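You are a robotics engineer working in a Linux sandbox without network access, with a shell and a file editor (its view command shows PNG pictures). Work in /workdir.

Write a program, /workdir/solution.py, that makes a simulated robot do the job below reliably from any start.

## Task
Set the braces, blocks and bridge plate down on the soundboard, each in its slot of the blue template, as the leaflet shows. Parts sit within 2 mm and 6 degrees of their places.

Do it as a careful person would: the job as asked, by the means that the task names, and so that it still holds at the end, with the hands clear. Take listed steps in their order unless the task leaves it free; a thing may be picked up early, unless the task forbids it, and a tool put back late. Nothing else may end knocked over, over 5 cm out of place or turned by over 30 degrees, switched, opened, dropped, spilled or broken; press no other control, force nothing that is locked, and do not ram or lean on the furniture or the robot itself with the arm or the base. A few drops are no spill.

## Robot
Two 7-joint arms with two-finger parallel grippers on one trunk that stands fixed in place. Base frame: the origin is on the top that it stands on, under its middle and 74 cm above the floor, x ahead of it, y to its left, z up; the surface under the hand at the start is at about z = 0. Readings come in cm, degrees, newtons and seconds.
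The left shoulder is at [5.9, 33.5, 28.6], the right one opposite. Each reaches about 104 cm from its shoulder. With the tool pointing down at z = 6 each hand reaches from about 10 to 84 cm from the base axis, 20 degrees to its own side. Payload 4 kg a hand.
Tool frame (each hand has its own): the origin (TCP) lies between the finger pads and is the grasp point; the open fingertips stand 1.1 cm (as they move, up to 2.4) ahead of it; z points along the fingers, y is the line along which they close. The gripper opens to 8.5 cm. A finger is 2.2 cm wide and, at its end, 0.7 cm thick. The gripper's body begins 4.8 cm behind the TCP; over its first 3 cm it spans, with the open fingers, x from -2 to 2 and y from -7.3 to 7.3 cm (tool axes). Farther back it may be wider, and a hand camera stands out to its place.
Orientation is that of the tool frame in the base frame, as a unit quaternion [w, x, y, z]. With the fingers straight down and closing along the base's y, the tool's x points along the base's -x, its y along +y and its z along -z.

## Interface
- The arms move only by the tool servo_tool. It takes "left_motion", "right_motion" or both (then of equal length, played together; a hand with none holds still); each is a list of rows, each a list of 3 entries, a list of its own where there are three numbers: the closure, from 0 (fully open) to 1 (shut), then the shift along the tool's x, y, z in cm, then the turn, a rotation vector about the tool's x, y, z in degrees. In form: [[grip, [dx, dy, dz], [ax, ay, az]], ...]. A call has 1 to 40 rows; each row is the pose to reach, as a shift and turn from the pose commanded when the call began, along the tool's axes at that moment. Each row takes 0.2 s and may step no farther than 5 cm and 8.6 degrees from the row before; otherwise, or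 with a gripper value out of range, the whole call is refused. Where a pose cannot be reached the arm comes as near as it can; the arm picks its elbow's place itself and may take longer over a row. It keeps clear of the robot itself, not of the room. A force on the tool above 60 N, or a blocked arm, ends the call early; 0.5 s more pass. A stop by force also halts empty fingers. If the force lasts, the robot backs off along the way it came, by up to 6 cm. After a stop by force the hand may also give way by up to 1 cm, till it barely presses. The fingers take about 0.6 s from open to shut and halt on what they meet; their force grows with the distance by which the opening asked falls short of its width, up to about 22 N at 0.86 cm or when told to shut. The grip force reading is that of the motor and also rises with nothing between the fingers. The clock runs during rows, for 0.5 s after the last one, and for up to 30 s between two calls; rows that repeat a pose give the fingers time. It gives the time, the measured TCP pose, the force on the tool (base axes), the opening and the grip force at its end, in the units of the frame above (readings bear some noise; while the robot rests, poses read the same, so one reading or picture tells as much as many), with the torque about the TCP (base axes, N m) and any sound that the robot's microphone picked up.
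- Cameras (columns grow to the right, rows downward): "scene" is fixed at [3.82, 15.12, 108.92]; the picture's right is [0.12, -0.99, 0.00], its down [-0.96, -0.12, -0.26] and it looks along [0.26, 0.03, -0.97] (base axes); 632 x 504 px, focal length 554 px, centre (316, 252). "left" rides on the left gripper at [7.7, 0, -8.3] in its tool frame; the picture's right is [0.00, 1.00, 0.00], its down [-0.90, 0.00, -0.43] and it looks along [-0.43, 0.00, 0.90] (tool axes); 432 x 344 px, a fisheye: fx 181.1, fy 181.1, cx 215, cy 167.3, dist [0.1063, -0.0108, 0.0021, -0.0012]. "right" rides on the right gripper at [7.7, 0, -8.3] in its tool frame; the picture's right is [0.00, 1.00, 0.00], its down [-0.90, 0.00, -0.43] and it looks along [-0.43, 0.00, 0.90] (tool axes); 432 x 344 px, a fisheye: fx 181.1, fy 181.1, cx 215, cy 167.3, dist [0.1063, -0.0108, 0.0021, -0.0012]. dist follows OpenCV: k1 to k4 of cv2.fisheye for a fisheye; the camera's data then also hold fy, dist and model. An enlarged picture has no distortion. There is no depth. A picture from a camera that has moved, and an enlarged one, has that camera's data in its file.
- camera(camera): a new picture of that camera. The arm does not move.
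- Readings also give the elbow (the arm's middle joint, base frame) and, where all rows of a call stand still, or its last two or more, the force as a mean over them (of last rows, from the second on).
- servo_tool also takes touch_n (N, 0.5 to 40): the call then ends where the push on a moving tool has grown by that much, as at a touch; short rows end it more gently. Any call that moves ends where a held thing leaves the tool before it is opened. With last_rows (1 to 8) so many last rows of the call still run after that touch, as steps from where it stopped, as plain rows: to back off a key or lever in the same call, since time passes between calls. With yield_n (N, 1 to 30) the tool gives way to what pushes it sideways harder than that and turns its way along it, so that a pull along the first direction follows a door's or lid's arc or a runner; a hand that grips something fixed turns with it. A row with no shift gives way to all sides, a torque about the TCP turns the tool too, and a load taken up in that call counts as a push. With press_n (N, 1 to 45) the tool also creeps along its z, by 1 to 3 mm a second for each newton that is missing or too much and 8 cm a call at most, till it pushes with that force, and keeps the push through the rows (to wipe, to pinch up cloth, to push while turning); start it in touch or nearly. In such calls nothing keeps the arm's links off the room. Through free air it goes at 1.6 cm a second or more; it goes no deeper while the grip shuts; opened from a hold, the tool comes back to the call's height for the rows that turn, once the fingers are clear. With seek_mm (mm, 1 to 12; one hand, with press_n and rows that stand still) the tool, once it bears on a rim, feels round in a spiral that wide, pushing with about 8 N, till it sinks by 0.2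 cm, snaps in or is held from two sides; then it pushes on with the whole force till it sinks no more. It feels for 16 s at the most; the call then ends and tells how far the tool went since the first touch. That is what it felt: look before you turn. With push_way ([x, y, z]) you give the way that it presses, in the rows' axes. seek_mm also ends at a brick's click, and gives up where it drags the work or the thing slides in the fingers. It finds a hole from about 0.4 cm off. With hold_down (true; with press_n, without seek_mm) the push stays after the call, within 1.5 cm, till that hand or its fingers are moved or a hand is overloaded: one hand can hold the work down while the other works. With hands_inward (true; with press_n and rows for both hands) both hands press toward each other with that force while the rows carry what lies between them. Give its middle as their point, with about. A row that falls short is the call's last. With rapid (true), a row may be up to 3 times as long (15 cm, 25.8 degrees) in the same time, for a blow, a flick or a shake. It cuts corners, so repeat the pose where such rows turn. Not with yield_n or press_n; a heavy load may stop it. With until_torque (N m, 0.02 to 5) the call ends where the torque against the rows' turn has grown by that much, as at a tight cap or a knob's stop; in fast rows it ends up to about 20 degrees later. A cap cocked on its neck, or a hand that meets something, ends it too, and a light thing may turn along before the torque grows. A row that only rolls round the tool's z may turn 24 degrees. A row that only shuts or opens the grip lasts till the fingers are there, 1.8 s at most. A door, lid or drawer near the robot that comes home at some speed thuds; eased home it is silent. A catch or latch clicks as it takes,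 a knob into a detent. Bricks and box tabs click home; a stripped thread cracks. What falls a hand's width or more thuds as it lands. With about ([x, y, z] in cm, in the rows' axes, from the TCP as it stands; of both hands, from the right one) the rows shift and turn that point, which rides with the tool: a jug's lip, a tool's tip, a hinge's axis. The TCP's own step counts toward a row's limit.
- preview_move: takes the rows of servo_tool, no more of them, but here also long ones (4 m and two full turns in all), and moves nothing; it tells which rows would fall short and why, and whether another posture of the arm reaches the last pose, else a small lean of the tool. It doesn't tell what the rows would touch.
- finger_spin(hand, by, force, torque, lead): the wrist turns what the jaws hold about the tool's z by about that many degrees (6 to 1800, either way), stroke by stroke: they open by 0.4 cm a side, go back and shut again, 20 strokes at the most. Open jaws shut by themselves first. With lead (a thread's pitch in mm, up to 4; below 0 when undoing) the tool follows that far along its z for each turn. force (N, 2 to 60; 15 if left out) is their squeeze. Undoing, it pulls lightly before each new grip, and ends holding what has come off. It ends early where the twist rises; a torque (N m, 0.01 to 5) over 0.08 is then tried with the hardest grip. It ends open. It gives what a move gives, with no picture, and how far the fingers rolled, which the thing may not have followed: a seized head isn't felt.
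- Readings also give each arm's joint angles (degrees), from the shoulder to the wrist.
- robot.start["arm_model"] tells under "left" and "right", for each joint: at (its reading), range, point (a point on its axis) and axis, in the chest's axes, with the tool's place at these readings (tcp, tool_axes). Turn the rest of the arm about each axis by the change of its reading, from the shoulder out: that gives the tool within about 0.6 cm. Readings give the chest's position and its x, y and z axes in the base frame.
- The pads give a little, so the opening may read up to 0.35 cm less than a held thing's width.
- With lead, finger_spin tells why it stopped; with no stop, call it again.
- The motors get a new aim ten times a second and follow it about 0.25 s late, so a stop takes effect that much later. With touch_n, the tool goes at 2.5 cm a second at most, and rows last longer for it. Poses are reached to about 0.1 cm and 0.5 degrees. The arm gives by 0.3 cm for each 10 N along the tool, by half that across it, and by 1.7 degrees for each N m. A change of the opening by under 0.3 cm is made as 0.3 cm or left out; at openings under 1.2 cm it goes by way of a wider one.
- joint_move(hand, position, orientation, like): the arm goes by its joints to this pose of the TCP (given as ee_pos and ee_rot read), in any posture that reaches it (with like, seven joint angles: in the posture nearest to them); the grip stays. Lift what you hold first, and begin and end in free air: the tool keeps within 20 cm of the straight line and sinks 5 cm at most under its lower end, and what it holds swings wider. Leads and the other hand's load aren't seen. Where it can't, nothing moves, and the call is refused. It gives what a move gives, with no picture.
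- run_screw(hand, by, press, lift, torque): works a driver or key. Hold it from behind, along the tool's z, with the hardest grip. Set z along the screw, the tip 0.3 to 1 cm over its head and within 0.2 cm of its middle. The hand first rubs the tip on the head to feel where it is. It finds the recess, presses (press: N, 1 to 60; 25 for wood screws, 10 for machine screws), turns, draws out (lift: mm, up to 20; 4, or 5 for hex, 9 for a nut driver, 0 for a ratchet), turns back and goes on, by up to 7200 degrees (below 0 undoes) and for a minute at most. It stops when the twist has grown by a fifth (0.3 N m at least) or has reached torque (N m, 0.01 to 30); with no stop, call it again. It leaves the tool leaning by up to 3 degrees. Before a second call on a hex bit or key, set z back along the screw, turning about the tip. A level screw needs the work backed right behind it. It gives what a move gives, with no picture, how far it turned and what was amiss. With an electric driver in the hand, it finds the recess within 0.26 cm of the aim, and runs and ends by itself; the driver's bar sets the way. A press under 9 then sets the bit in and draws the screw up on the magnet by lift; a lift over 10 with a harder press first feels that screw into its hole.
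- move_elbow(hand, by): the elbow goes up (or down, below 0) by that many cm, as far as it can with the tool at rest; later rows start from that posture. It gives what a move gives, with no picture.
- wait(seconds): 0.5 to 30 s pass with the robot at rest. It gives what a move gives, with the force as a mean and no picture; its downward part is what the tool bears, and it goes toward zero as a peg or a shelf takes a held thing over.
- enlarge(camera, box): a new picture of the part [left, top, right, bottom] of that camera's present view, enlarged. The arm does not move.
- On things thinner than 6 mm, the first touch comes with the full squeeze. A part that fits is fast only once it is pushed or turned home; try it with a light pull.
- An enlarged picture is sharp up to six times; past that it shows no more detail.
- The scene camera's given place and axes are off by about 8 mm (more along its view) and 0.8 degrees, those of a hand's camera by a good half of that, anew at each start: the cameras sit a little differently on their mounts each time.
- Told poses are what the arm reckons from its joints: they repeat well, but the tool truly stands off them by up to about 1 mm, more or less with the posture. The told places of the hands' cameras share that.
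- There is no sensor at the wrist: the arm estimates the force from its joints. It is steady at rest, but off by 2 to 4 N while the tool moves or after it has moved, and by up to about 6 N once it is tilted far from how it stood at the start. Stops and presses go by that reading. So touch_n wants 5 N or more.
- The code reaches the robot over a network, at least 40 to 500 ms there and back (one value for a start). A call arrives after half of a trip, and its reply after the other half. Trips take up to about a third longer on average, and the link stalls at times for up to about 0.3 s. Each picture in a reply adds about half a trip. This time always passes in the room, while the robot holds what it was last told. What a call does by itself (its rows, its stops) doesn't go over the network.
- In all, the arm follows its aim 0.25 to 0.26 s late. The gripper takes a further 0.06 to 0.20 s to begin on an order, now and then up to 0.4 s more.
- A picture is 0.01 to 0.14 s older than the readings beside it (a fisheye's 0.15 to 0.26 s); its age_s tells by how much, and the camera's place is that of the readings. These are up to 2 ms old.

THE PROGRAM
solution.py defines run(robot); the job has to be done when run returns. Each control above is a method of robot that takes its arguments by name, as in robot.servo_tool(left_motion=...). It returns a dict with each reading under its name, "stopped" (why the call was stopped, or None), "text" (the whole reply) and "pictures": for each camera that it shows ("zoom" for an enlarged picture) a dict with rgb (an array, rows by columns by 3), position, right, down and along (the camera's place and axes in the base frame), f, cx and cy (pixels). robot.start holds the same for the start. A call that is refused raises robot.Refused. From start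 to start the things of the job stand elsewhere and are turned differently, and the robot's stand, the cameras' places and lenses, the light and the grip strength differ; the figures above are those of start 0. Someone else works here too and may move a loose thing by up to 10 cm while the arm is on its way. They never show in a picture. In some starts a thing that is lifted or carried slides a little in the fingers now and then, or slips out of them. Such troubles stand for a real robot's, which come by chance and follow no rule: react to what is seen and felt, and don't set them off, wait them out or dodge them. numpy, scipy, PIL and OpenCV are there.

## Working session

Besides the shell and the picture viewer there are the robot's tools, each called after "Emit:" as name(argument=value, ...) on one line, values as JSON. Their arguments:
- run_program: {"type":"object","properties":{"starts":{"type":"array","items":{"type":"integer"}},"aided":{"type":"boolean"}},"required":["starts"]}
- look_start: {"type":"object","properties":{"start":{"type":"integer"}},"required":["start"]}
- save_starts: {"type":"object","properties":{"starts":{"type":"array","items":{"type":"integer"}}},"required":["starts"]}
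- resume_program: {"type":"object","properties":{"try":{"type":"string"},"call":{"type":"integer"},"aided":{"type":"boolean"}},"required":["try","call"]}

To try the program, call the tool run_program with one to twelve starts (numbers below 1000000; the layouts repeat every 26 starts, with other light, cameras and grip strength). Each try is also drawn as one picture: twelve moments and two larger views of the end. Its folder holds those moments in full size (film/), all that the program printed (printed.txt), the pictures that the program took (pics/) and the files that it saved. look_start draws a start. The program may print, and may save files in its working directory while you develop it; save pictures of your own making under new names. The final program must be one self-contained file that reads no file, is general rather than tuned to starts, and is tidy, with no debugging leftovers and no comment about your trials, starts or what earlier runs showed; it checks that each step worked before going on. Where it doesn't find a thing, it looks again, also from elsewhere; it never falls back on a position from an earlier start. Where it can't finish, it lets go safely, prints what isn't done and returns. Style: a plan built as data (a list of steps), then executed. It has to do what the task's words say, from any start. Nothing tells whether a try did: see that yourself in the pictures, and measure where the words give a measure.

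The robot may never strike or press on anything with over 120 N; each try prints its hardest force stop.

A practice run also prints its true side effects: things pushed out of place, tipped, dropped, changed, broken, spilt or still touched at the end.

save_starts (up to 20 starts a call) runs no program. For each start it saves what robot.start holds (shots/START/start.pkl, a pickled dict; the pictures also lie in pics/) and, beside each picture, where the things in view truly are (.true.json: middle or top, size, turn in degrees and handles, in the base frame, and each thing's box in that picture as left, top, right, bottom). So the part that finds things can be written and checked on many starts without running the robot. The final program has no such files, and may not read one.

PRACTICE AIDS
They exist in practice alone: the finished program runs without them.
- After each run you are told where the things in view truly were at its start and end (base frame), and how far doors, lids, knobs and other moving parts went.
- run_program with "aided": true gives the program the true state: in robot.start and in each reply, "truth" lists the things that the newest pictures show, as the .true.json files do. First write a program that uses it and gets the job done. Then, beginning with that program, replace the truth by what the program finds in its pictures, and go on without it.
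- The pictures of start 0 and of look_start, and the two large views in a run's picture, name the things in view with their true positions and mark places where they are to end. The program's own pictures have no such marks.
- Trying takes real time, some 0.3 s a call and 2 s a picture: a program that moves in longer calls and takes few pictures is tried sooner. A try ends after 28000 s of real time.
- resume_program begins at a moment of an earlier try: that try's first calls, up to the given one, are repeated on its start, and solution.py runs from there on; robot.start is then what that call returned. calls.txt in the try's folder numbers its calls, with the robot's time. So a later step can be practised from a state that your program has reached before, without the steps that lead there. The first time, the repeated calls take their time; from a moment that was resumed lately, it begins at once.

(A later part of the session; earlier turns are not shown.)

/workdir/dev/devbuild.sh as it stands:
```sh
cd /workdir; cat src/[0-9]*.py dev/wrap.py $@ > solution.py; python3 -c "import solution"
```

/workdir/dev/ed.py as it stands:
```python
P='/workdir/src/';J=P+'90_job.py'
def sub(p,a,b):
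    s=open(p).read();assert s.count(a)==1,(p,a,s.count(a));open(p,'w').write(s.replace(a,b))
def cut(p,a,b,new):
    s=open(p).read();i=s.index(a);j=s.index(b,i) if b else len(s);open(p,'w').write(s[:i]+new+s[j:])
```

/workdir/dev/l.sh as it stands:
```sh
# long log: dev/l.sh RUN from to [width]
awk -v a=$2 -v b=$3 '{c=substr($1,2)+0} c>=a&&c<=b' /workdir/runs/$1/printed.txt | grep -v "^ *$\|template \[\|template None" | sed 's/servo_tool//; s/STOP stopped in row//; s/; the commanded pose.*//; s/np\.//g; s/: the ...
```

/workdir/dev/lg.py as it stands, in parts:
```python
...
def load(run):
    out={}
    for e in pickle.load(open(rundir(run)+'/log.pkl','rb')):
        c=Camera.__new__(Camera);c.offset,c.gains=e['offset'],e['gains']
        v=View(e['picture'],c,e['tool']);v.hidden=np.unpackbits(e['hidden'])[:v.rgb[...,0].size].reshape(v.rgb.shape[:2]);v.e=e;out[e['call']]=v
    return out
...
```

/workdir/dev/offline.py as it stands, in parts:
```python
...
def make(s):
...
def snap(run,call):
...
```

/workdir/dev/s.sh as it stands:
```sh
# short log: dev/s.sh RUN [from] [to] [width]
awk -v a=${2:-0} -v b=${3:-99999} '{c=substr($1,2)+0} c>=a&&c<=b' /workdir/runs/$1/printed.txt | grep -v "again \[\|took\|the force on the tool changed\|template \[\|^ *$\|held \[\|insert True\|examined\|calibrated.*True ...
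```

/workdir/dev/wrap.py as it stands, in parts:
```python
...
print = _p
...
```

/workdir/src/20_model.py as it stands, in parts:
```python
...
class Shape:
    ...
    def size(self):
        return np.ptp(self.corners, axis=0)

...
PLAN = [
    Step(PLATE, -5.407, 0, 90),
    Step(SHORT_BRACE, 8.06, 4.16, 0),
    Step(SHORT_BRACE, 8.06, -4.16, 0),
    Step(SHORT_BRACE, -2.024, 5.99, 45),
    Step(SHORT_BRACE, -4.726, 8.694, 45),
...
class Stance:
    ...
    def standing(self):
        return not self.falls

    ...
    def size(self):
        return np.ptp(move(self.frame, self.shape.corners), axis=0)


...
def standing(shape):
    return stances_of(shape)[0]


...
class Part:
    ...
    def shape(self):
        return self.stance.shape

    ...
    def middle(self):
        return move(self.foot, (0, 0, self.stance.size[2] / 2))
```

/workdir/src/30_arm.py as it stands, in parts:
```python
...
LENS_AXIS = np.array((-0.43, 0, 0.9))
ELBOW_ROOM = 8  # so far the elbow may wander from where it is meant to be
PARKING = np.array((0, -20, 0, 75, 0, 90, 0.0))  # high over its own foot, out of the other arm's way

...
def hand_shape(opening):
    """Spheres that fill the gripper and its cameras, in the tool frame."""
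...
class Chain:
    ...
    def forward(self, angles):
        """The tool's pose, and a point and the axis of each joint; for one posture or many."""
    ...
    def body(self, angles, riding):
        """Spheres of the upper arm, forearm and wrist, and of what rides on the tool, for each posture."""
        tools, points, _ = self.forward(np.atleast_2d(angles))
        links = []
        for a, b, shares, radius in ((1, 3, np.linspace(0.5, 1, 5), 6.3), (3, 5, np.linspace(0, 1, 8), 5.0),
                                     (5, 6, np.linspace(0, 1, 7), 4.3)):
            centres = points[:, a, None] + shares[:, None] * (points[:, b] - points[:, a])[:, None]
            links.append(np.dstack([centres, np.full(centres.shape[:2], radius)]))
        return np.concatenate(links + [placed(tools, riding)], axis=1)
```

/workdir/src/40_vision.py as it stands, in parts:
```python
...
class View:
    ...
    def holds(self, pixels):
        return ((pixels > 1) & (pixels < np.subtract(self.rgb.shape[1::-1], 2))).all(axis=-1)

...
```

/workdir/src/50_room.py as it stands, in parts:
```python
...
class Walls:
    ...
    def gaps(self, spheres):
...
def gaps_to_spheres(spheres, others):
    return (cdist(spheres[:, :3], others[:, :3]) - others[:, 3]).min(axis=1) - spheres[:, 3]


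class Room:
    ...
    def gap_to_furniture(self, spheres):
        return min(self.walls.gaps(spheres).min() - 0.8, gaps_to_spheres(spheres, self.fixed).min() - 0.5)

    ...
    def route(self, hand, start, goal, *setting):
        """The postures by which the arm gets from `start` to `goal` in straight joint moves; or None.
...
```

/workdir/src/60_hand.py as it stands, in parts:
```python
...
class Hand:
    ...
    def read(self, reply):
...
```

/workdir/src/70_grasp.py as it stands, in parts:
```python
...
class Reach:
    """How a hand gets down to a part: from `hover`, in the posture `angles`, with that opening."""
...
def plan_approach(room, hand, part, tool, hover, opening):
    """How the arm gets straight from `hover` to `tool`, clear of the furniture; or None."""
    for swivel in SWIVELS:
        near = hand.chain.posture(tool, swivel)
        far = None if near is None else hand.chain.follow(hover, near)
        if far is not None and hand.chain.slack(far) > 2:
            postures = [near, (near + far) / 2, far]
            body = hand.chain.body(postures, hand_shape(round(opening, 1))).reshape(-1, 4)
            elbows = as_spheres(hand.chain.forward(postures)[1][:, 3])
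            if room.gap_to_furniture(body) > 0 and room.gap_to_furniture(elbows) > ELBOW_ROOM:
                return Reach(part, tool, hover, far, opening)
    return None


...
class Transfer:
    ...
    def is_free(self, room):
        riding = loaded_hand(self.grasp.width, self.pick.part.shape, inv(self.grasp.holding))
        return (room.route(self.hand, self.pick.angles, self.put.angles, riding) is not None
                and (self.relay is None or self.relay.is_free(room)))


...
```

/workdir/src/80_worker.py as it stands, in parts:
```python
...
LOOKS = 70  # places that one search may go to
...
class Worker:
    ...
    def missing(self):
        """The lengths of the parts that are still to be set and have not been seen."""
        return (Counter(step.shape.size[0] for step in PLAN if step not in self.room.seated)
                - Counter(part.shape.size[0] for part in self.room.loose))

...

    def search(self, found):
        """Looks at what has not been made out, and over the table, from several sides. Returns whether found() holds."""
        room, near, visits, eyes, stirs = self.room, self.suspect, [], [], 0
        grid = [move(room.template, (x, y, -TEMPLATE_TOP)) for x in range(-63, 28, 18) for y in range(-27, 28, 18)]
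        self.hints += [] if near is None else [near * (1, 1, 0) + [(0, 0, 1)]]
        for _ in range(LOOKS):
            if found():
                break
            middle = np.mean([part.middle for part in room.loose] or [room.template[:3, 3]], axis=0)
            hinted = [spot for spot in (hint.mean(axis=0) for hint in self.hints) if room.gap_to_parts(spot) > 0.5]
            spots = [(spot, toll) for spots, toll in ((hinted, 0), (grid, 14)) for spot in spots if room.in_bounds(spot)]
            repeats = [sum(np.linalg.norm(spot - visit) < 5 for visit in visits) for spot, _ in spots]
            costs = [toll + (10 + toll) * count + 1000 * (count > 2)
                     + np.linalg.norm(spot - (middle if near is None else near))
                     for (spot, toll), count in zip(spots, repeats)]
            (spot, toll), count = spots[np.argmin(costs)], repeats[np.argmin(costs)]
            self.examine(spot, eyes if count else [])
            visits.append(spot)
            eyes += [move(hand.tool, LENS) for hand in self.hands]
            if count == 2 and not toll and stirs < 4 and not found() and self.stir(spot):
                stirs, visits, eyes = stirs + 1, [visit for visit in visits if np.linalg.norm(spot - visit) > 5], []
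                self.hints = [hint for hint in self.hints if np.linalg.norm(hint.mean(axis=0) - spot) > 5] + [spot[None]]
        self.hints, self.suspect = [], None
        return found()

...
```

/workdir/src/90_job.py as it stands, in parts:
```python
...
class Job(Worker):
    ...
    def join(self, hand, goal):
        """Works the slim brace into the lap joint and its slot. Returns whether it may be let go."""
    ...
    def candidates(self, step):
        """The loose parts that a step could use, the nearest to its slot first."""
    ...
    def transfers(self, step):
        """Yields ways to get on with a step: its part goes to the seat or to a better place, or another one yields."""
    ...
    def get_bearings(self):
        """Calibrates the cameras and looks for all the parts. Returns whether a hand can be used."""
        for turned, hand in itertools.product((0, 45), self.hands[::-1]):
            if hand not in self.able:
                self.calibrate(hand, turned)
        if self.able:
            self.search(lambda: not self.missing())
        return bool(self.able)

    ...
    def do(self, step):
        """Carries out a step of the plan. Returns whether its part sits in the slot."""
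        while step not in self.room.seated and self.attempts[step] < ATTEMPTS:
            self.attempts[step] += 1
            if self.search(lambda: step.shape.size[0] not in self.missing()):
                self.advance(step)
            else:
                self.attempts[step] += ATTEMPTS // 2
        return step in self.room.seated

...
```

```bash
cd /workdir; python3 - <<'E'
import glob
exec(open('/workdir/dev/ed.py').read())
F=lambda n:glob.glob(f'/workdir/src/{n}_*')[0]
p=F(80)
sub(p,'''    def search(self, found):
        """Looks at what has not been made out, and over the table, from several sides. Returns whether found() holds."""
''','''    def search(self, steps):
        """Looks at what has not been made out, and over the table, till the parts for these steps are known.

        Any other part that has just been lost is looked for, too, for a while. Returns whether they are known.
        """
        def found():
            return not any(step.shape.size[0] in self.missing() for step in steps)

''')
sub(p,'''        for _ in range(LOOKS):
            if found():
''','''        for look in range(LOOKS):
            if found() and (near is None or look > 8 or not self.missing()):
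''')
sub(J,"self.search(lambda: not self.missing())","self.search(PLAN)")
sub(J,"self.search(lambda: step.shape.size[0] not in self.missing())","self.search([step])")
E
sh dev/devbuild.sh
```

```text
(no output)
```

Emit:
run_program(starts=[23,24,25,26,27,30], aided=true)

```text
start 23: the program ran to its end; ended at 977 s after 594 calls; force stops 0; side effects: none; picture: runs/035_start23/film.png
truly, at the start (base frame, cm): wide cross brace middle [39.3, 36.0, 0.8], turned -2.0 degrees; slim cross brace middle [39.7, 33.1, 0.8], turned 0.0 degrees; transverse bar middle [40.9, 28.1, 0.9], turned -15.0 degrees; long tone bar middle [31.5, 50.8, 0.7], turned 7.0 degrees; short tone bar middle [14.5, 21.5, 0.7], turned 100.0 degrees; short brace middle [29.3, 40.2, 0.7], turned -13.0 degrees; short brace middle [9.4, 16.3, 0.7], turned 74.0 degrees; short brace middle [32.3, 46.2, 0.7], turned 34.0 degrees; short brace middle [30.2, 23.6, 0.7], turned 81.0 degrees; short brace middle [57.3, 42.7, 0.7], turned 28.0 degrees; short brace middle [20.7, 33.5, 0.7], turned -31.0 degrees; neck block middle [12.3, 48.8, 2.5], turned -27.0 degrees; tail block middle [3.5, 21.1, 2.5], turned 71.0 degrees; bridge plate middle [39.5, 41.5, 1.1], turned -98.0 degrees; plate rest middle [39.5, 41.5, 0.4], turned -98.0 degrees; leaflet middle [64.3, 15.5, 13.3], turned -92.0 degrees
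truly, at the end (base frame, cm): wide cross brace middle [34.1, 0.4, 2.2], turned -45.0 degrees; slim cross brace middle [37.3, 0.4, 2.2], turned -135.0 degrees; transverse bar middle [35.7, -12.1, 2.3], turned 0.0 degrees; long tone bar middle [36.2, 8.5, 2.2], turned 11.0 degrees; short tone bar middle [34.4, 11.3, 2.2], turned -169.0 degrees; short brace middle [44.4, 3.5, 2.1], turned -45.0 degrees; short brace middle [31.5, -9.3, 2.1], turned 90.0 degrees; short brace middle [29.7, 0.9, 2.1], turned -135.0 degrees; short brace middle [39.9, -9.3, 2.1], turned 90.0 degrees; short brace middle [27.0, 3.5, 2.1], turned 45.0 degrees; short brace middle [41.7, 0.8, 2.1], turned -45.0 degrees; neck block middle [35.7, -15.3, 4.0], turned -90.0 degrees; tail block middle [35.7, 14.6, 4.0], turned 90.0 degrees; bridge plate middle [35.7, 4.2, 1.7], turned -90.0 degrees

start 24: the program ran to its end; ended at 972 s after 593 calls; force stops 0; side effects: none; picture: runs/035_start24/film.png
truly, at the start (base frame, cm): wide cross brace middle [39.9, 26.9, 0.8], turned 7.0 degrees; slim cross brace middle [39.7, 23.1, 0.8], turned 0.0 degrees; transverse bar middle [1.8, 16.5, 0.9], turned -123.0 degrees; long tone bar middle [36.9, 15.6, 0.7], turned -178.0 degrees; short tone bar middle [22.9, 16.6, 0.7], turned 17.0 degrees; short brace middle [24.2, 26.5, 0.7], turned -29.0 degrees; short brace middle [38.7, 11.4, 0.7], turned -18.0 degrees; short brace middle [13.0, 3.8, 0.7], turned -139.0 degrees; short brace middle [50.5, 37.9, 0.7], turned -180.0 degrees; short brace middle [54.3, 33.2, 0.7], turned -149.0 degrees; short brace middle [36.9, 41.5, 0.7], turned 149.0 degrees; neck block middle [27.3, 38.9, 2.5], turned 134.0 degrees; tail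 block middle [16.6, 36.1, 2.5], turned -59.0 degrees; bridge plate middle [39.5, 33.7, 1.1], turned -93.0 degrees; plate rest middle [39.5, 33.7, 0.4], turned -93.0 degrees; leaflet middle [63.2, 1.8, 13.3], turned -89.0 degrees
truly, at the end (base frame, cm): wide cross brace middle [34.1, -9.6, 2.2], turned -45.0 degrees; slim cross brace middle [37.4, -9.6, 2.2], turned -135.0 degrees; transverse bar middle [35.7, -22.1, 2.3], turned 180.0 degrees; long tone bar middle [36.2, -1.5, 2.2], turned -169.0 degrees; short tone bar middle [34.4, 1.3, 2.2], turned 12.0 degrees; short brace middle [41.7, -9.2, 2.1], turned 135.0 degrees; short brace middle [39.9, -19.3, 2.1], turned -90.0 degrees; short brace middle [31.6, -19.2, 2.1], turned -90.0 degrees; short brace middle [27.0, -6.5, 2.1], turned 45.0 degrees; short brace middle [44.4, -6.5, 2.1], turned 135.0 degrees; short brace middle [29.7, -9.2, 2.1], turned -135.0 degrees; neck block middle [35.7, -25.3, 4.0], turned 90.0 degrees; tail block middle [35.7, 4.6, 4.0], turned -90.0 degrees; bridge plate middle [35.7, -5.8, 1.7], turned -90.0 degrees

start 25: the program ran to its end; ended at 807 s after 547 calls; force stops 0; side effects: none; picture: runs/035_start25/film.png
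truly, at the start (base frame, cm): wide cross brace middle [41.0, 27.4, 0.8], turned 4.0 degrees; slim cross brace middle [39.7, 23.1, 0.8], turned 0.0 degrees; transverse bar middle [38.5, 19.4, 0.9], turned -5.0 degrees; long tone bar middle [51.0, 14.2, 0.7], turned -91.0 degrees; short tone bar middle [19.1, 16.0, 0.7], turned 84.0 degrees; short brace middle [22.9, 18.9, 0.7], turned 82.0 degrees; short brace middle [21.8, 30.2, 0.7], turned 8.0 degrees; short brace middle [23.6, 35.0, 0.7], turned 70.0 degrees; short brace middle [50.7, 35.9, 0.7], turned -7.0 degrees; short brace middle [29.5, 36.7, 0.7], turned 137.0 degrees; short brace middle [45.4, 11.1, 0.7], turned 156.0 degrees; neck block middle [32.8, 14.4, 2.5], turned 4.0 degrees; tail block middle [10.9, 19.5, 2.5], turned -53.0 degrees; bridge plate middle [39.7, 32.3, 1.1], turned -90.0 degrees; leaflet middle [64.7, 2.7, 13.3], turned -90.0 degrees
truly, at the end (base frame, cm): wide cross brace middle [34.1, -9.6, 2.2], turned -45.0 degrees; slim cross brace middle [37.4, -9.6, 2.2], turned -135.0 degrees; transverse bar middle [35.7, -22.1, 2.3], turned 0.0 degrees; long tone bar middle [36.2, -1.5, 2.2], turned -169.0 degrees; short tone bar middle [34.4, 1.3, 2.2], turned 12.0 degrees; short brace middle [31.5, -19.2, 2.1], turned 90.0 degrees; short brace middle [41.7, -9.2, 2.1], turned -45.0 degrees; short brace middle [29.7, -9.1, 2.1], turned -135.0 degrees; short brace middle [44.4, -6.5, 2.1], turned -45.0 degrees; short brace middle [27.0, -6.5, 2.1], turned 45.0 degrees; short brace middle [39.9, -19.3, 2.1], turned 90.0 degrees; neck block middle [35.7, -25.3, 4.0], turned -90.0 degrees; tail block middle [35.7, 4.6, 4.0], turned -90.0 degrees; bridge plate middle [35.7, -5.8,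 1.7], turned -90.0 degrees

start 26: the program ran to its end; ended at 1044 s after 609 calls; force stops 0; side effects: none; picture: runs/035_start26/film.png
truly, at the start (base frame, cm): wide cross brace middle [54.9, 50.3, 0.8], turned -176.0 degrees; slim cross brace middle [47.1, 33.1, 0.8], turned 6.0 degrees; transverse bar middle [41.2, 28.6, 0.9], turned 5.0 degrees; long tone bar middle [36.9, 24.3, 0.7], turned -6.0 degrees; short tone bar middle [7.1, 46.7, 0.7], turned -133.0 degrees; short brace middle [51.7, 9.5, 0.7], turned 95.0 degrees; short brace middle [21.8, 30.3, 0.7], turned -173.0 degrees; short brace middle [25.3, 34.7, 0.7], turned -39.0 degrees; short brace middle [28.7, 46.5, 0.7], turned 26.0 degrees; short brace middle [32.5, 20.6, 0.7], turned 29.0 degrees; short brace middle [27.9, 30.7, 0.7], turned -22.0 degrees; neck block middle [52.8, 41.1, 2.5], turned 39.0 degrees; tail block middle [22.5, 21.7, 2.5], turned -53.0 degrees; bridge plate middle [37.7, 42.0, 1.1], turned -87.0 degrees; plate rest middle [37.7, 42.0, 0.4], turned -87.0 degrees; leaflet middle [64.6, 7.4, 13.3], turned -90.0 degrees
truly, at the end (base frame, cm): wide cross brace middle [34.1, 0.4, 2.2], turned -45.0 degrees; slim cross brace middle [37.4, 0.4, 2.2], turned -135.0 degrees; transverse bar middle [35.7, -12.1, 2.3], turned 0.0 degrees; long tone bar middle [36.3, 8.5, 2.2], turned 12.0 degrees; short tone bar middle [34.4, 11.3, 2.2], turned -168.0 degrees; short brace middle [39.9, -9.3, 2.1], turned 90.0 degrees; short brace middle [44.4, 3.5, 2.1], turned 134.0 degrees; short brace middle [29.7, 0.8, 2.1], turned -135.0 degrees; short brace middle [27.1, 3.5, 2.1], turned -135.0 degrees; short brace middle [31.5, -9.2, 2.1], turned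 90.0 degrees; short brace middle [41.7, 0.8, 2.1], turned -45.0 degrees; neck block middle [35.7, -15.3, 4.0], turned -90.0 degrees; tail block middle [35.7, 14.6, 4.0], turned -90.0 degrees; bridge plate middle [35.7, 4.2, 1.7], turned -90.0 degrees

start 27: the program ran to its end; ended at 990 s after 591 calls; force stops 0; side effects: none; picture: runs/035_start27/film.png
truly, at the start (base frame, cm): wide cross brace middle [45.8, 25.9, 0.8], turned 4.0 degrees; slim cross brace middle [48.0, 38.9, 0.8], turned 170.0 degrees; transverse bar middle [43.2, 19.5, 0.9], turned 1.0 degrees; long tone bar middle [45.8, 15.9, 0.7], turned -1.0 degrees; short tone bar middle [22.5, 31.7, 0.7], turned -140.0 degrees; short brace middle [46.9, 22.2, 0.7], turned 171.0 degrees; short brace middle [6.0, 17.3, 0.7], turned 147.0 degrees; short brace middle [23.8, 12.6, 0.7], turned 11.0 degrees; short brace middle [33.0, 12.2, 0.7], turned 137.0 degrees; short brace middle [43.6, 11.3, 0.7], turned 113.0 degrees; short brace middle [25.9, 22.2, 0.7], turned -137.0 degrees; neck block middle [6.7, 24.5, 2.5], turned -76.0 degrees; tail block middle [31.5, 17.6, 2.5], turned -75.0 degrees; bridge plate middle [46.2, 30.6, 1.1], turned -92.0 degrees; plate rest middle [46.2, 30.6, 0.4], turned -92.0 degrees; leaflet middle [64.5, -1.1, 13.3], turned -90.0 degrees
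truly, at the end (base frame, cm): wide cross brace middle [34.1, -9.6, 2.2], turned -45.0 degrees; slim cross brace middle [37.4, -9.6, 2.2], turned -135.0 degrees; transverse bar middle [35.7, -22.0, 2.3], turned 0.0 degrees; long tone bar middle [36.2, -1.5, 2.2], turned 11.0 degrees; short tone bar middle [34.4, 1.3, 2.2], turned -168.0 degrees; short brace middle [44.4, -6.5, 2.1], turned 135.0 degrees; short brace middle [27.0, -6.5, 2.1], turned 45.0 degrees; short brace middle [41.7, -9.2, 2.1], turned -45.0 degrees; short brace middle [31.6, -19.2, 2.1], turned 90.0 degrees; short brace middle [39.9, -19.3, 2.1], turned 90.0 degrees; short brace middle [29.7, -9.2, 2.1], turned -135.0 degrees; neck block middle [35.8, -25.3, 4.0], turned -90.0 degrees; tail block middle [35.7, 4.6, 4.0], turned -89.0 degrees; bridge plate middle [35.8, -5.8, 1.7], turned -90.0 degrees

start 30: the program ran to its end; ended at 851 s after 584 calls; force stops 0; side effects: none; picture: runs/035_start30/film.png
truly, at the start (base frame, cm): wide cross brace middle [37.6, 67.4, 0.8], turned 5.0 degrees; slim cross brace middle [41.7, 63.1, 0.8], turned 0.0 degrees; transverse bar middle [54.6, 77.0, 0.9], turned -176.0 degrees; long tone bar middle [36.6, 60.6, 0.7], turned -1.0 degrees; short tone bar middle [11.8, 47.6, 0.7], turned 167.0 degrees; short brace middle [18.9, 79.5, 0.7], turned 43.0 degrees; short brace middle [19.1, 71.2, 0.7], turned 156.0 degrees; short brace middle [53.3, 68.4, 0.7], turned -126.0 degrees; short brace middle [28.8, 55.4, 0.7], turned -45.0 degrees; short brace middle [21.2, 66.4, 0.7], turned -115.0 degrees; short brace middle [35.0, 80.1, 0.7], turned 123.0 degrees; neck block middle [12.7, 67.2, 2.5], turned 171.0 degrees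; tail block middle [36.0, 51.7, 2.5], turned -70.0 degrees; bridge plate middle [38.3, 72.4, 1.1], turned -89.0 degrees; bar magnet middle [37.4, -1.4, 1.8], turned -90.0 degrees; base plate middle [43.9, -1.4, 2.2], turned -90.0 degrees
truly, at the end (base frame, cm): wide cross brace middle [34.1, 30.4, 2.2], turned -45.0 degrees; slim cross brace middle [37.3, 30.3, 2.2], turned -135.0 degrees; transverse bar middle [35.7, 17.9, 2.3], turned 0.0 degrees; long tone bar middle [36.2, 38.5, 2.2], turned 11.0 degrees; short tone bar middle [34.4, 41.3, 2.2], turned -168.0 degrees; short brace middle [27.0, 33.5, 2.1], turned -135.0 degrees; short brace middle [44.4, 33.5, 2.1], turned 135.0 degrees; short brace middle [41.7, 30.8, 2.1], turned 135.0 degrees; short brace middle [39.9, 20.8, 2.1], turned -90.0 degrees; short brace middle [31.6, 20.8, 2.1], turned 90.0 degrees; short brace middle [29.7, 30.9, 2.1], turned -135.0 degrees; neck block middle [35.7, 14.7, 4.0], turned 90.0 degrees; tail block middle [35.7, 44.6, 4.0], turned -90.0 degrees; bridge plate middle [35.7, 34.2, 1.7], turned -90.0 degrees
```

```bash
cd /workdir; ls runs/035_start23 | head -20; for s in 23 24 25 26 27 30; do echo "== $s"; sh dev/s.sh 035_start$s | grep -v "overview\|felt\|stir.*False\|facing.*[0-9] $" | head -14; done
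```

```text
ang.pkl
calls.txt
film
film.png
log.pkl
pics
printed.txt
snaps.pkl
solution.py
== 23
[283 242s]    discovered slim cross brace [39.72 33.12  0.  ] -179.9 0.85
[283 242s] Trouble: the wide cross brace is not where it was.
[375 324s] set down long tone bar [32. 27.  0.] 150.0
[532 443s] set down neck block [29. 24.  0.] 0.0
[533 447s] REFUSED joint_move it found no way there; nothing moved left [ 41.07   7.32  13.82 130.08 -77.67   1.64 -15.49] fr
[593 491s] All parts sit in their slots.
[593 491s] end
== 24
[244 217s] set down short brace [32. 12.  0.] 180.0
[296 264s] set down short brace [38. 12.  0.] 0.0
[333 296s]    discovered wide cross brace [39.91 27.07  0.  ] -172.9 0.90
[333 296s] Trouble: none of the parts looks like the wide cross brace.
[518 420s] REFUSED joint_move it found no way there; nothing moved right [ 81.11  66.75   0.    28.01   0.    85.22 -50.13] f
[520 421s] REFUSED joint_move it found no way there; nothing moved right [ 81.11  66.75   0.    28.01   0.    85.22 -50.13] f
[591 478s] All parts sit in their slots.
[591 478s] end
== 25
[295 241s]    discovered wide cross brace [41.02 27.51  0.  ] -176.1 0.92
[295 241s] Trouble: none of the parts looks like the wide cross brace.
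[328 272s]      {'press_n': 6, 'seek_mm': 2} STOP None
[547 415s] All parts sit in their slots.
[547 415s] end
== 26
[291 258s] Trouble: the wide cross brace does not look as it did.
[297 263s]    discovered wide cross brace [47.23 50.44  0.  ] -176.1 0.98
[321 290s] set down wide cross brace [32. 36.  0.] 0.0
[321 291s] REFUSED joint_move it found no way there; nothing moved left [ 27.54  32.78  48.37 121.8  -56.15  21.66   6.5 ] fr
[454 397s] set down short tone bar [32. 33.  0.] 60.0
[458 407s] REFUSED joint_move it found no way there; nothing moved left [ 36.43   1.03 -15.99 140.68 -61.66 -18.09   1.66] fr
[607 512s] All parts sit in their slots.
[607 512s] end
== 27
[269 232s] Trouble: the wide cross brace is not where it was.
[321 272s] set down slim cross brace [35. 12.  0.] 0.0
[514 416s] set down neck block [17.  0.  0.] 90.0
[516 419s]     joint_move {'hand': 'left'} STOP stopped (left hand): the arm was blocked (forearm on something outside); the 
[516 419s] Trouble: the left arm was stopped: stopped (left hand): the arm was blocked (forearm on something outside)
[516 423s] set down neck block [ 8. 15.  0.] 0.0
[517 426s]     joint_move {'hand': 'left'} STOP stopped (left hand): the arm was blocked (forearm on something outside); the 
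[517 426s] Trouble: the left arm was stopped: stopped (left hand): the arm was blocked (forearm on something outside)
[517 430s] set down neck block [ 8. 15.  0.] 0.0
[517 436s] Trouble: there is no free way for the neck block.
[517 439s] set down neck block [ 8. 15.  0.] 0.0
[520 451s] REFUSED joint_move it found no way there; nothing moved left [168.01  -5.11  88.71 134.52 -75.61  -2.58 -20.65] fr
[590 512s] All parts sit in their slots.
[590 512s] end
== 30
[74 78s]     joint_move {'hand': 'left'} STOP stopped (left hand): the held thing left the tool
[74 78s] Trouble: the bridge plate slipped out of the fingers.
[77 80s]    discovered bridge plate [35.43 37.45  1.85] -3.0 0.77
[100 99s] set down bridge plate [23. 57.  0.] 60.0
[505 390s]      {'press_n': 6, 'seek_mm': 2} STOP None
[584 440s] All parts sit in their slots.
[584 441s] end
```

```bash
cd /workdir; sh dev/l.sh 035_start27 495 535 220; python3 - <<'E'
import pickle,numpy as np
np.set_printoptions(precision=0,suppress=True,linewidth=200)
for a in pickle.load(open('/workdir/runs/035_start27/ang.pkl','rb')):
    if 498<=a[0]<=526 and a[1]=='joint_move': print(a[0],a[4],np.array(a[2]['left_joint angles']),np.array(a[2]['left_elbow']),'like',np.array(a[3]),(a[2]['stopped'] or '')[:20])
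E
sed -n 514,519p runs/035_start27/calls.txt | cut -c1-300
```

```text
[498 407s] take neck block [ 6.66 24.56  0.  ] 14.3 left cost 5.2 lean [52. -0.] x -1.5 open 3.3
[500 408s]    again [-1.  -1.1  0. ] mm [ 0.   0.  -0.3] deg
[504 411s]    again [-0.  -0.1  0. ] mm [ 0.    0.   -0.22] deg
[514 416s]    took w=2.59
[514 416s] set down neck block [17.  0.  0.] 90.0
[516 419s]     joint_move {'hand': 'left'} STOP stopped (left hand): the arm was blocked (forearm on something outside); the commanded pos
[516 419s] Trouble: the left arm was stopped: stopped (left hand): the arm was blocked (forearm on something outside)
[516 423s] set down neck block [ 8. 15.  0.] 0.0
[517 426s]     joint_move {'hand': 'left'} STOP stopped (left hand): the arm was blocked (forearm on something outside); the commanded pos
[517 426s] Trouble: the left arm was stopped: stopped (left hand): the arm was blocked (forearm on something outside)
[517 430s] set down neck block [ 8. 15.  0.] 0.0
[517 436s] Trouble: there is no free way for the neck block.
[517 439s] set down neck block [ 8. 15.  0.] 0.0
[520 451s] REFUSED joint_move it found no way there; nothing moved left [168.01  -5.11  88.71 134.52 -75.61  -2.58 -20.65] from [171.7 -36.5 113.5 129.2 -28.3  24.5 -69. ]
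[530 460s]      {'touch_n': 5}  9 (left hand)
498 left [ 170.   40.   30.  138.    3.   54. -155.] [-21.  28.  60.] like [ 170.   40.   30.  138.    3.   54. -155.] 
515 left [ 167.    8.   27.  129.   12.   62. -156.] [ 0. 31. 70.] like [ 169.    7.   29.  130.   11.   62. -156.] 
516 left [ 162.  -22.   26.  121.   17.   68. -152.] [21. 37. 68.] like [ 167.  -26.   28.  121.   20.   69. -156.] stopped (left hand):
517 left [ 163.  -22.   18.  126.   10.   57. -144.] [21. 37. 68.] like [161. -12.  21. 128. -32.  36. -94.] stopped (left hand):
518 left [ 161.  -24.   52.  125.    3.   56. -121.] [22. 38. 67.] like [ 167.  -28.   54.  125.    7.   57. -127.] 
519 left [ 171.  -32.   90.  124.    3.   57. -108.] [28. 35. 65.] like [ 172.  -34.   89.  124.    5.   57. -110.] 
520 left [172. -36. 114. 129. -28.  24. -69.] [31. 35. 63.] like [172. -36. 114. 129. -29.  25. -68.] 
521 left [170. -28. 106. 131. -43.  16. -54.] [25. 35. 66.] like [171. -28. 106. 131. -42.  17. -55.] 
522 left [170. -19.  99. 132. -54.   9. -43.] [19. 34. 69.] like [170. -19.  99. 132. -55.   9. -41.] 
523 left [169. -10.  92. 134. -64.   1. -32.] [13. 33. 70.] like [169. -10.  92. 134. -69.   1. -28.] 
524 left [164.  -1.  82. 135. -80.  -7. -16.] [ 6. 32. 71.] like [167.  -1.  85. 135. -82.  -6. -14.] 
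525 left [162.   7.  72. 137. -94. -16.  -2.] [ 1. 30. 70.] like [166.   8.  78. 137. -96. -14.   0.] 
526 left [ 162.   15.   66.  138. -107.  -25.   11.] [-5. 29. 69.] like [ 165.   17.   71.  138. -109.  -22.   14.] 
514 825.4 s servo_tool
515 828.3 s joint_move
516 831.6 s joint_move
517 836.8 s joint_move
518 848.7 s joint_move
519 851.4 s joint_move
```

View /workdir/runs/035_start27/film.png

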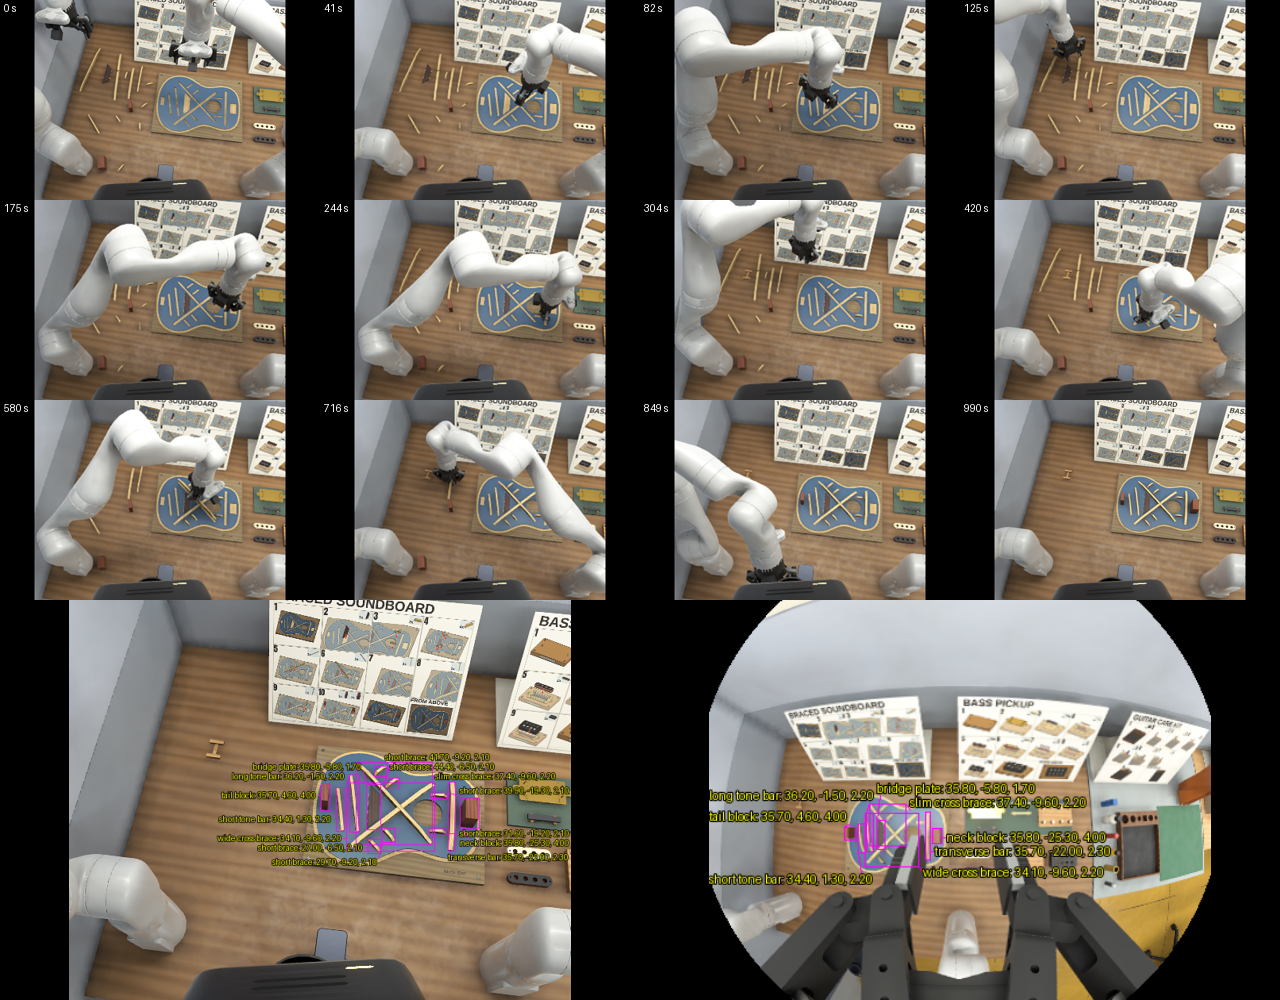

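```bash
cd /workdir; cat > /tmp/d3.py <<'E'
exec(open('/workdir/dev/offline.py').read())
for run in sorted(glob.glob('/workdir/runs/03*')+glob.glob('/workdir/runs/02[5-9]*')):
    try: A=pickle.load(open(run+'/ang.pkl','rb'))
    except Exception: continue
    S=[a for a in A if a[2]['stopped'] and a[1]=='joint_move' and 'left the tool' not in a[2]['stopped']]
    if not S: continue
    job,_=snap(run.split('/')[-1],9999)
    for a in S:
        h=job.hands[a[4]=='right'];q=np.array(a[2][a[4]+'_joint angles']);t,p,_=h.chain.forward(q)
        b=h.chain.body(q,hand_shape(3.0))[0];g=gaps_to_spheres(b,job.room.fixed)
        print(run[14:],a[0],a[2]['stopped'][20:75],'elbow',p[3],'wrist',p[5],'tool',t[:3,3],'gap %.1f'%g.min(),b[np.argmin(g)],'walls %.1f'%job.room.walls.gaps(b).min())
E
python3 /tmp/d3.py; ls runs/035_start27/film
```

```text
033_start21 1128  the force on the tool passed its limit at 60 N (the re elbow [13.5 12.5 64.6] wrist [29.4 31.9 83.6] tool [ 7.7 52.6 91.1] gap 8.8 [ 9.5 22.7 46.6  6.3] walls -1.0
033_start21 1775 : the force on the tool passed its limit at 60 N (the r elbow [ 28.6 -23.5  62.8] wrist [ 26.5 -21.2  94. ] tool [ 30.8 -35.8 121. ] gap 8.7 [ 17.2 -28.   45.7   6.3] walls 10.4
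035_start27 516  the arm was blocked (forearm on something outside); th elbow [21.  37.3 67.6] wrist [-2.8 17.7 61.7] tool [-5.1 11.3 31.5] gap 3.7 [-4.2  7.1 38.8  0.8] walls 0.8
035_start27 517  the arm was blocked (forearm on something outside); th elbow [20.8 37.  67.8] wrist [-5.1 21.2 59.8] tool [-12.7  14.8  30.5] gap 7.3 [-10.6  10.4  38.3   0.8] walls 1.1
00_0s.png
01_41s.png
02_82s.png
03_125s.png
04_175s.png
05_244s.png
06_304s.png
07_420s.png
08_580s.png
09_716s.png
10_849s.png
11_990s.png
```

```bash
cd /workdir; cat > /tmp/d4.py <<'E'
exec(open('/workdir/dev/offline.py').read())
rows=[]
for run in sorted(glob.glob('/workdir/runs/03*')+glob.glob('/workdir/runs/02[5-9]*')):
    try: A=pickle.load(open(run+'/ang.pkl','rb'));job,_=snap(run.split('/')[-1],9999)
    except Exception: continue
    h=job.hands[0];n,off=job.room.walls.sides[1]
    if 'start27' in run: print(job.room.walls.sides)
    for a in A:
        if a[1]!='joint_move' or a[4]!='left': continue
        t,p,ax=h.chain.forward(np.array(a[2]['left_joint angles']))
        rows.append((round(float(off-p[3]@n),1),round(float(ax[3]@n),2),round(float(ax[4]@n),2),run[14:],a[0],(a[2]['stopped'] or '')[20:45]))
rows.sort()
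for r in rows[:24]: print(r)
E
python3 /tmp/d4.py
```

```text
[(array([1., 0., 0.]), np.float64(74.58898421581098)), (array([-0.,  1.,  0.]), np.float64(44.37329555095724)), (array([ 0., -1.,  0.]), np.float64(75.1156238154087))]
(6.6, -0.35, -0.84, '035_start27', 518, '')
(7.1, -0.93, -0.31, '034_start22', 999, '')
(7.1, -0.73, -0.64, '035_start27', 516, ' the arm was blocked (for')
(7.2, -0.79, -0.51, '031_start18', 855, '')
(7.3, -0.45, -0.89, '033_start21', 2116, '')
(7.4, -0.82, -0.52, '035_start27', 517, ' the arm was blocked (for')
(7.6, -0.77, -0.54, '034_start19', 1353, '')
(7.6, -0.73, -0.6, '034_start19', 1423, '')
(7.6, 0.35, -0.92, '034_start19', 785, '')
(7.6, 0.87, -0.48, '035_start27', 494, '')
(7.7, -0.73, -0.54, '034_start22', 1683, '')
(7.7, -0.57, -0.69, '031_start18', 854, '')
(7.7, -0.48, -0.74, '034_start19', 1332, '')
(7.7, 0.62, -0.65, '032_start18', 473, '')
(7.8, -0.96, -0.23, '034_start19', 780, '')
(7.8, -0.95, -0.29, '034_start19', 1424, '')
(7.8, -0.74, -0.57, '034_start22', 1735, '')
(7.8, 0.61, -0.65, '032_start18', 523, '')
(7.9, 0.05, -0.95, '031_start18', 853, '')
(7.9, 0.96, -0.22, '034_start22', 55, '')
(7.9, 0.97, -0.2, '034_start19', 454, '')
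(8.0, -0.93, -0.31, '034_start19', 883, '')
(8.0, -0.93, -0.31, '034_start19', 1425, '')
(8.0, -0.9, -0.36, '034_start19', 779, '')
```

```bash
cd /workdir; cat dev/t_plan.py
```

```text
exec(open('/workdir/dev/offline.py').read())
for s in map(int,sys.argv[1:]):
    j=make(s);room=j.room;t0=time.time();out=[]
    for step in PLAN:
        t=time.time()
        if not j.candidates(step): room.seated[step]=Part(standing(step.shape),room.template@step.seat);continue
        for n in range(4):
            tr=next((tr for tr in j.transfers(step) if tr.is_free(room)),None)
            if tr is None: out.append(f'NONE {PLAN.index(step)} {step.shape.name} {time.time()-t:.0f}s');room.loose.remove(j.candidates(step)[0]);break
            room.loose.remove(tr.pick.part)
            if tr.to_slot:
                if tr.grasp.cost>4.5 or time.time()-t>8: out.append(f'{PLAN.index(step)} {tr.hand.name} {describe(tr.grasp)} {time.time()-t:.0f}s')
                break
            room.loose.append(tr.put.part);out.append(f'stage {PLAN.index(step)} {tr.pick.part.shape.name} {tr.hand.name} {describe(tr.grasp)} to {tr.put.part.foot[:2,3]}')
        room.seated[step]=Part(standing(step.shape),room.template@step.seat)
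    print(s,'%.0fs'%(time.time()-t0),' | '.join(out),flush=True)
```

```bash
cd /workdir; python3 - <<'E'
import glob
exec(open('/workdir/dev/ed.py').read())
F=lambda n:glob.glob(f'/workdir/src/{n}_*')[0]
p=F(30)
sub(p,"ELBOW_ROOM = 8  # so far the elbow may wander from where it is meant to be\n","ELBOW_ROOM = 8.2  # the radius that the elbow's housing takes up\n")
sub(p,"((1, 3, np.linspace(0.5, 1, 5), 6.3), (3, 5, np.linspace(0, 1, 8), 5.0),\n                                     (5, 6, np.linspace(0, 1, 7), 4.3)):","((1, 3, np.linspace(0.5, 1, 5), 6.3), (3, 3, np.zeros(1), ELBOW_ROOM),\n                                     (3, 5, np.linspace(0, 1, 8), 5.0), (5, 6, np.linspace(0, 1, 7), 4.3)):")
p=F(70)
cut(p,"            postures = [near, (near + far) / 2, far]","                return Reach(",'''            body = hand.chain.body([near, (near + far) / 2, far], hand_shape(round(opening, 1)))
            if room.gap_to_furniture(body.reshape(-1, 4)) > 0:
''')
E
cat > dev/t_plan.py <<'E'
exec(open('/workdir/dev/offline.py').read())
import os,multiprocessing as mp
cv2.setNumThreads(1)
def one(s):
    j=make(s);room=j.room;t0=time.time();out=[]
    for step in PLAN:
        t=time.time()
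        if not any(p.shape is step.shape for p in room.loose): room.seated[step]=Part(standing(step.shape),room.template@step.seat);continue
        for n in range(4):
            tr=next((tr for tr in j.transfers(step) if tr.is_free(room) and room.route(tr.hand,PARKING,tr.pick.angles,hand_shape(2.0))),None)
            if tr is None: out.append(f'NONE {PLAN.index(step)} {step.shape.name} {time.time()-t:.0f}s');room.loose.remove(j.candidates(step)[0]);break
            room.loose.remove(tr.pick.part);j1=max(abs(tr.pick.angles[0]),abs(tr.put.angles[0]));odd=f' J1={j1:.0f}'*int(j1>115)
            if tr.to_slot:
                if tr.grasp.cost>8 or time.time()-t>15 or odd: out.append(f'{PLAN.index(step)}{tr.hand.name[0]} c{tr.grasp.cost:.0f}{odd} {time.time()-t:.0f}s')
                break
            room.loose.append(tr.put.part)
            if odd or tr.grasp.cost>8 or time.time()-t>15: out.append(f'stage{PLAN.index(step)}{tr.hand.name[0]} {tr.pick.part.middle[:2]} c{tr.grasp.cost:.0f}{odd} {time.time()-t:.0f}s')
        room.seated[step]=Part(standing(step.shape),room.template@step.seat)
    return s,'%.0fs'%(time.time()-t0),' | '.join(out)
for r in mp.Pool(2).imap(one,list(map(int,sys.argv[1:])) or range(26)): print(*r,flush=True)
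E
time timeout 570 python3 dev/t_plan.py
```

```text
0 19s stage7l [54.9 50.4] c10 8s | stage10l [ 7.1 46.7] c13 J1=151 9s
1 11s stage13l [ 6.7 24.5] c5 J1=171 4s
2 7s 3l c4 J1=128 0s | 8l c3 J1=127 1s
3 12s 
4 1s 
5 4s 
6 5s 2l c2 J1=118 1s
7 5s 
8 15s 
9 3s 
10 3s 
11 2s 
12 6s 
13 10s stage7l [17.2 40.1] c12 8s
14 2s 
15 14s 5l c5 J1=167 5s
16 3s 
17 3s 5l c4 J1=146 1s
18 4s 
19 12s 
20 8s stage10l [22.8 40.5] c11 5s
21 9s 
22 10s 
23 14s stage9r [31.5 50.8] c10 7s
24 7s 
25 2s 
real	1m50.165s
user	2m59.276s
sys	0m0.798s
```

```bash
cd /workdir; cp src/70_grasp.py /tmp/70.bak; sed -i 's/if far is not None and hand.chain.slack(far) > 2:/if far is not None and hand.chain.slack(far) > 2 and abs(far[0]) < 135:/' src/70_grasp.py; sed -i 's/if odd or tr.grasp.cost>8 or/if odd or tr.grasp.cost>5 or/' dev/t_plan.py; time timeout 570 python3 dev/t_plan.py 0 1 15 17
```

```text
0 26s stage7l [54.9 50.4] c10 11s | NONE 10 short tone bar 11s
1 17s stage8l [48.  38.9] c6 5s | stage13l [ 6.7 24.5] c7 8s
15 17s 
17 6s 
real	0m38.380s
user	0m46.642s
sys	0m0.473s
```

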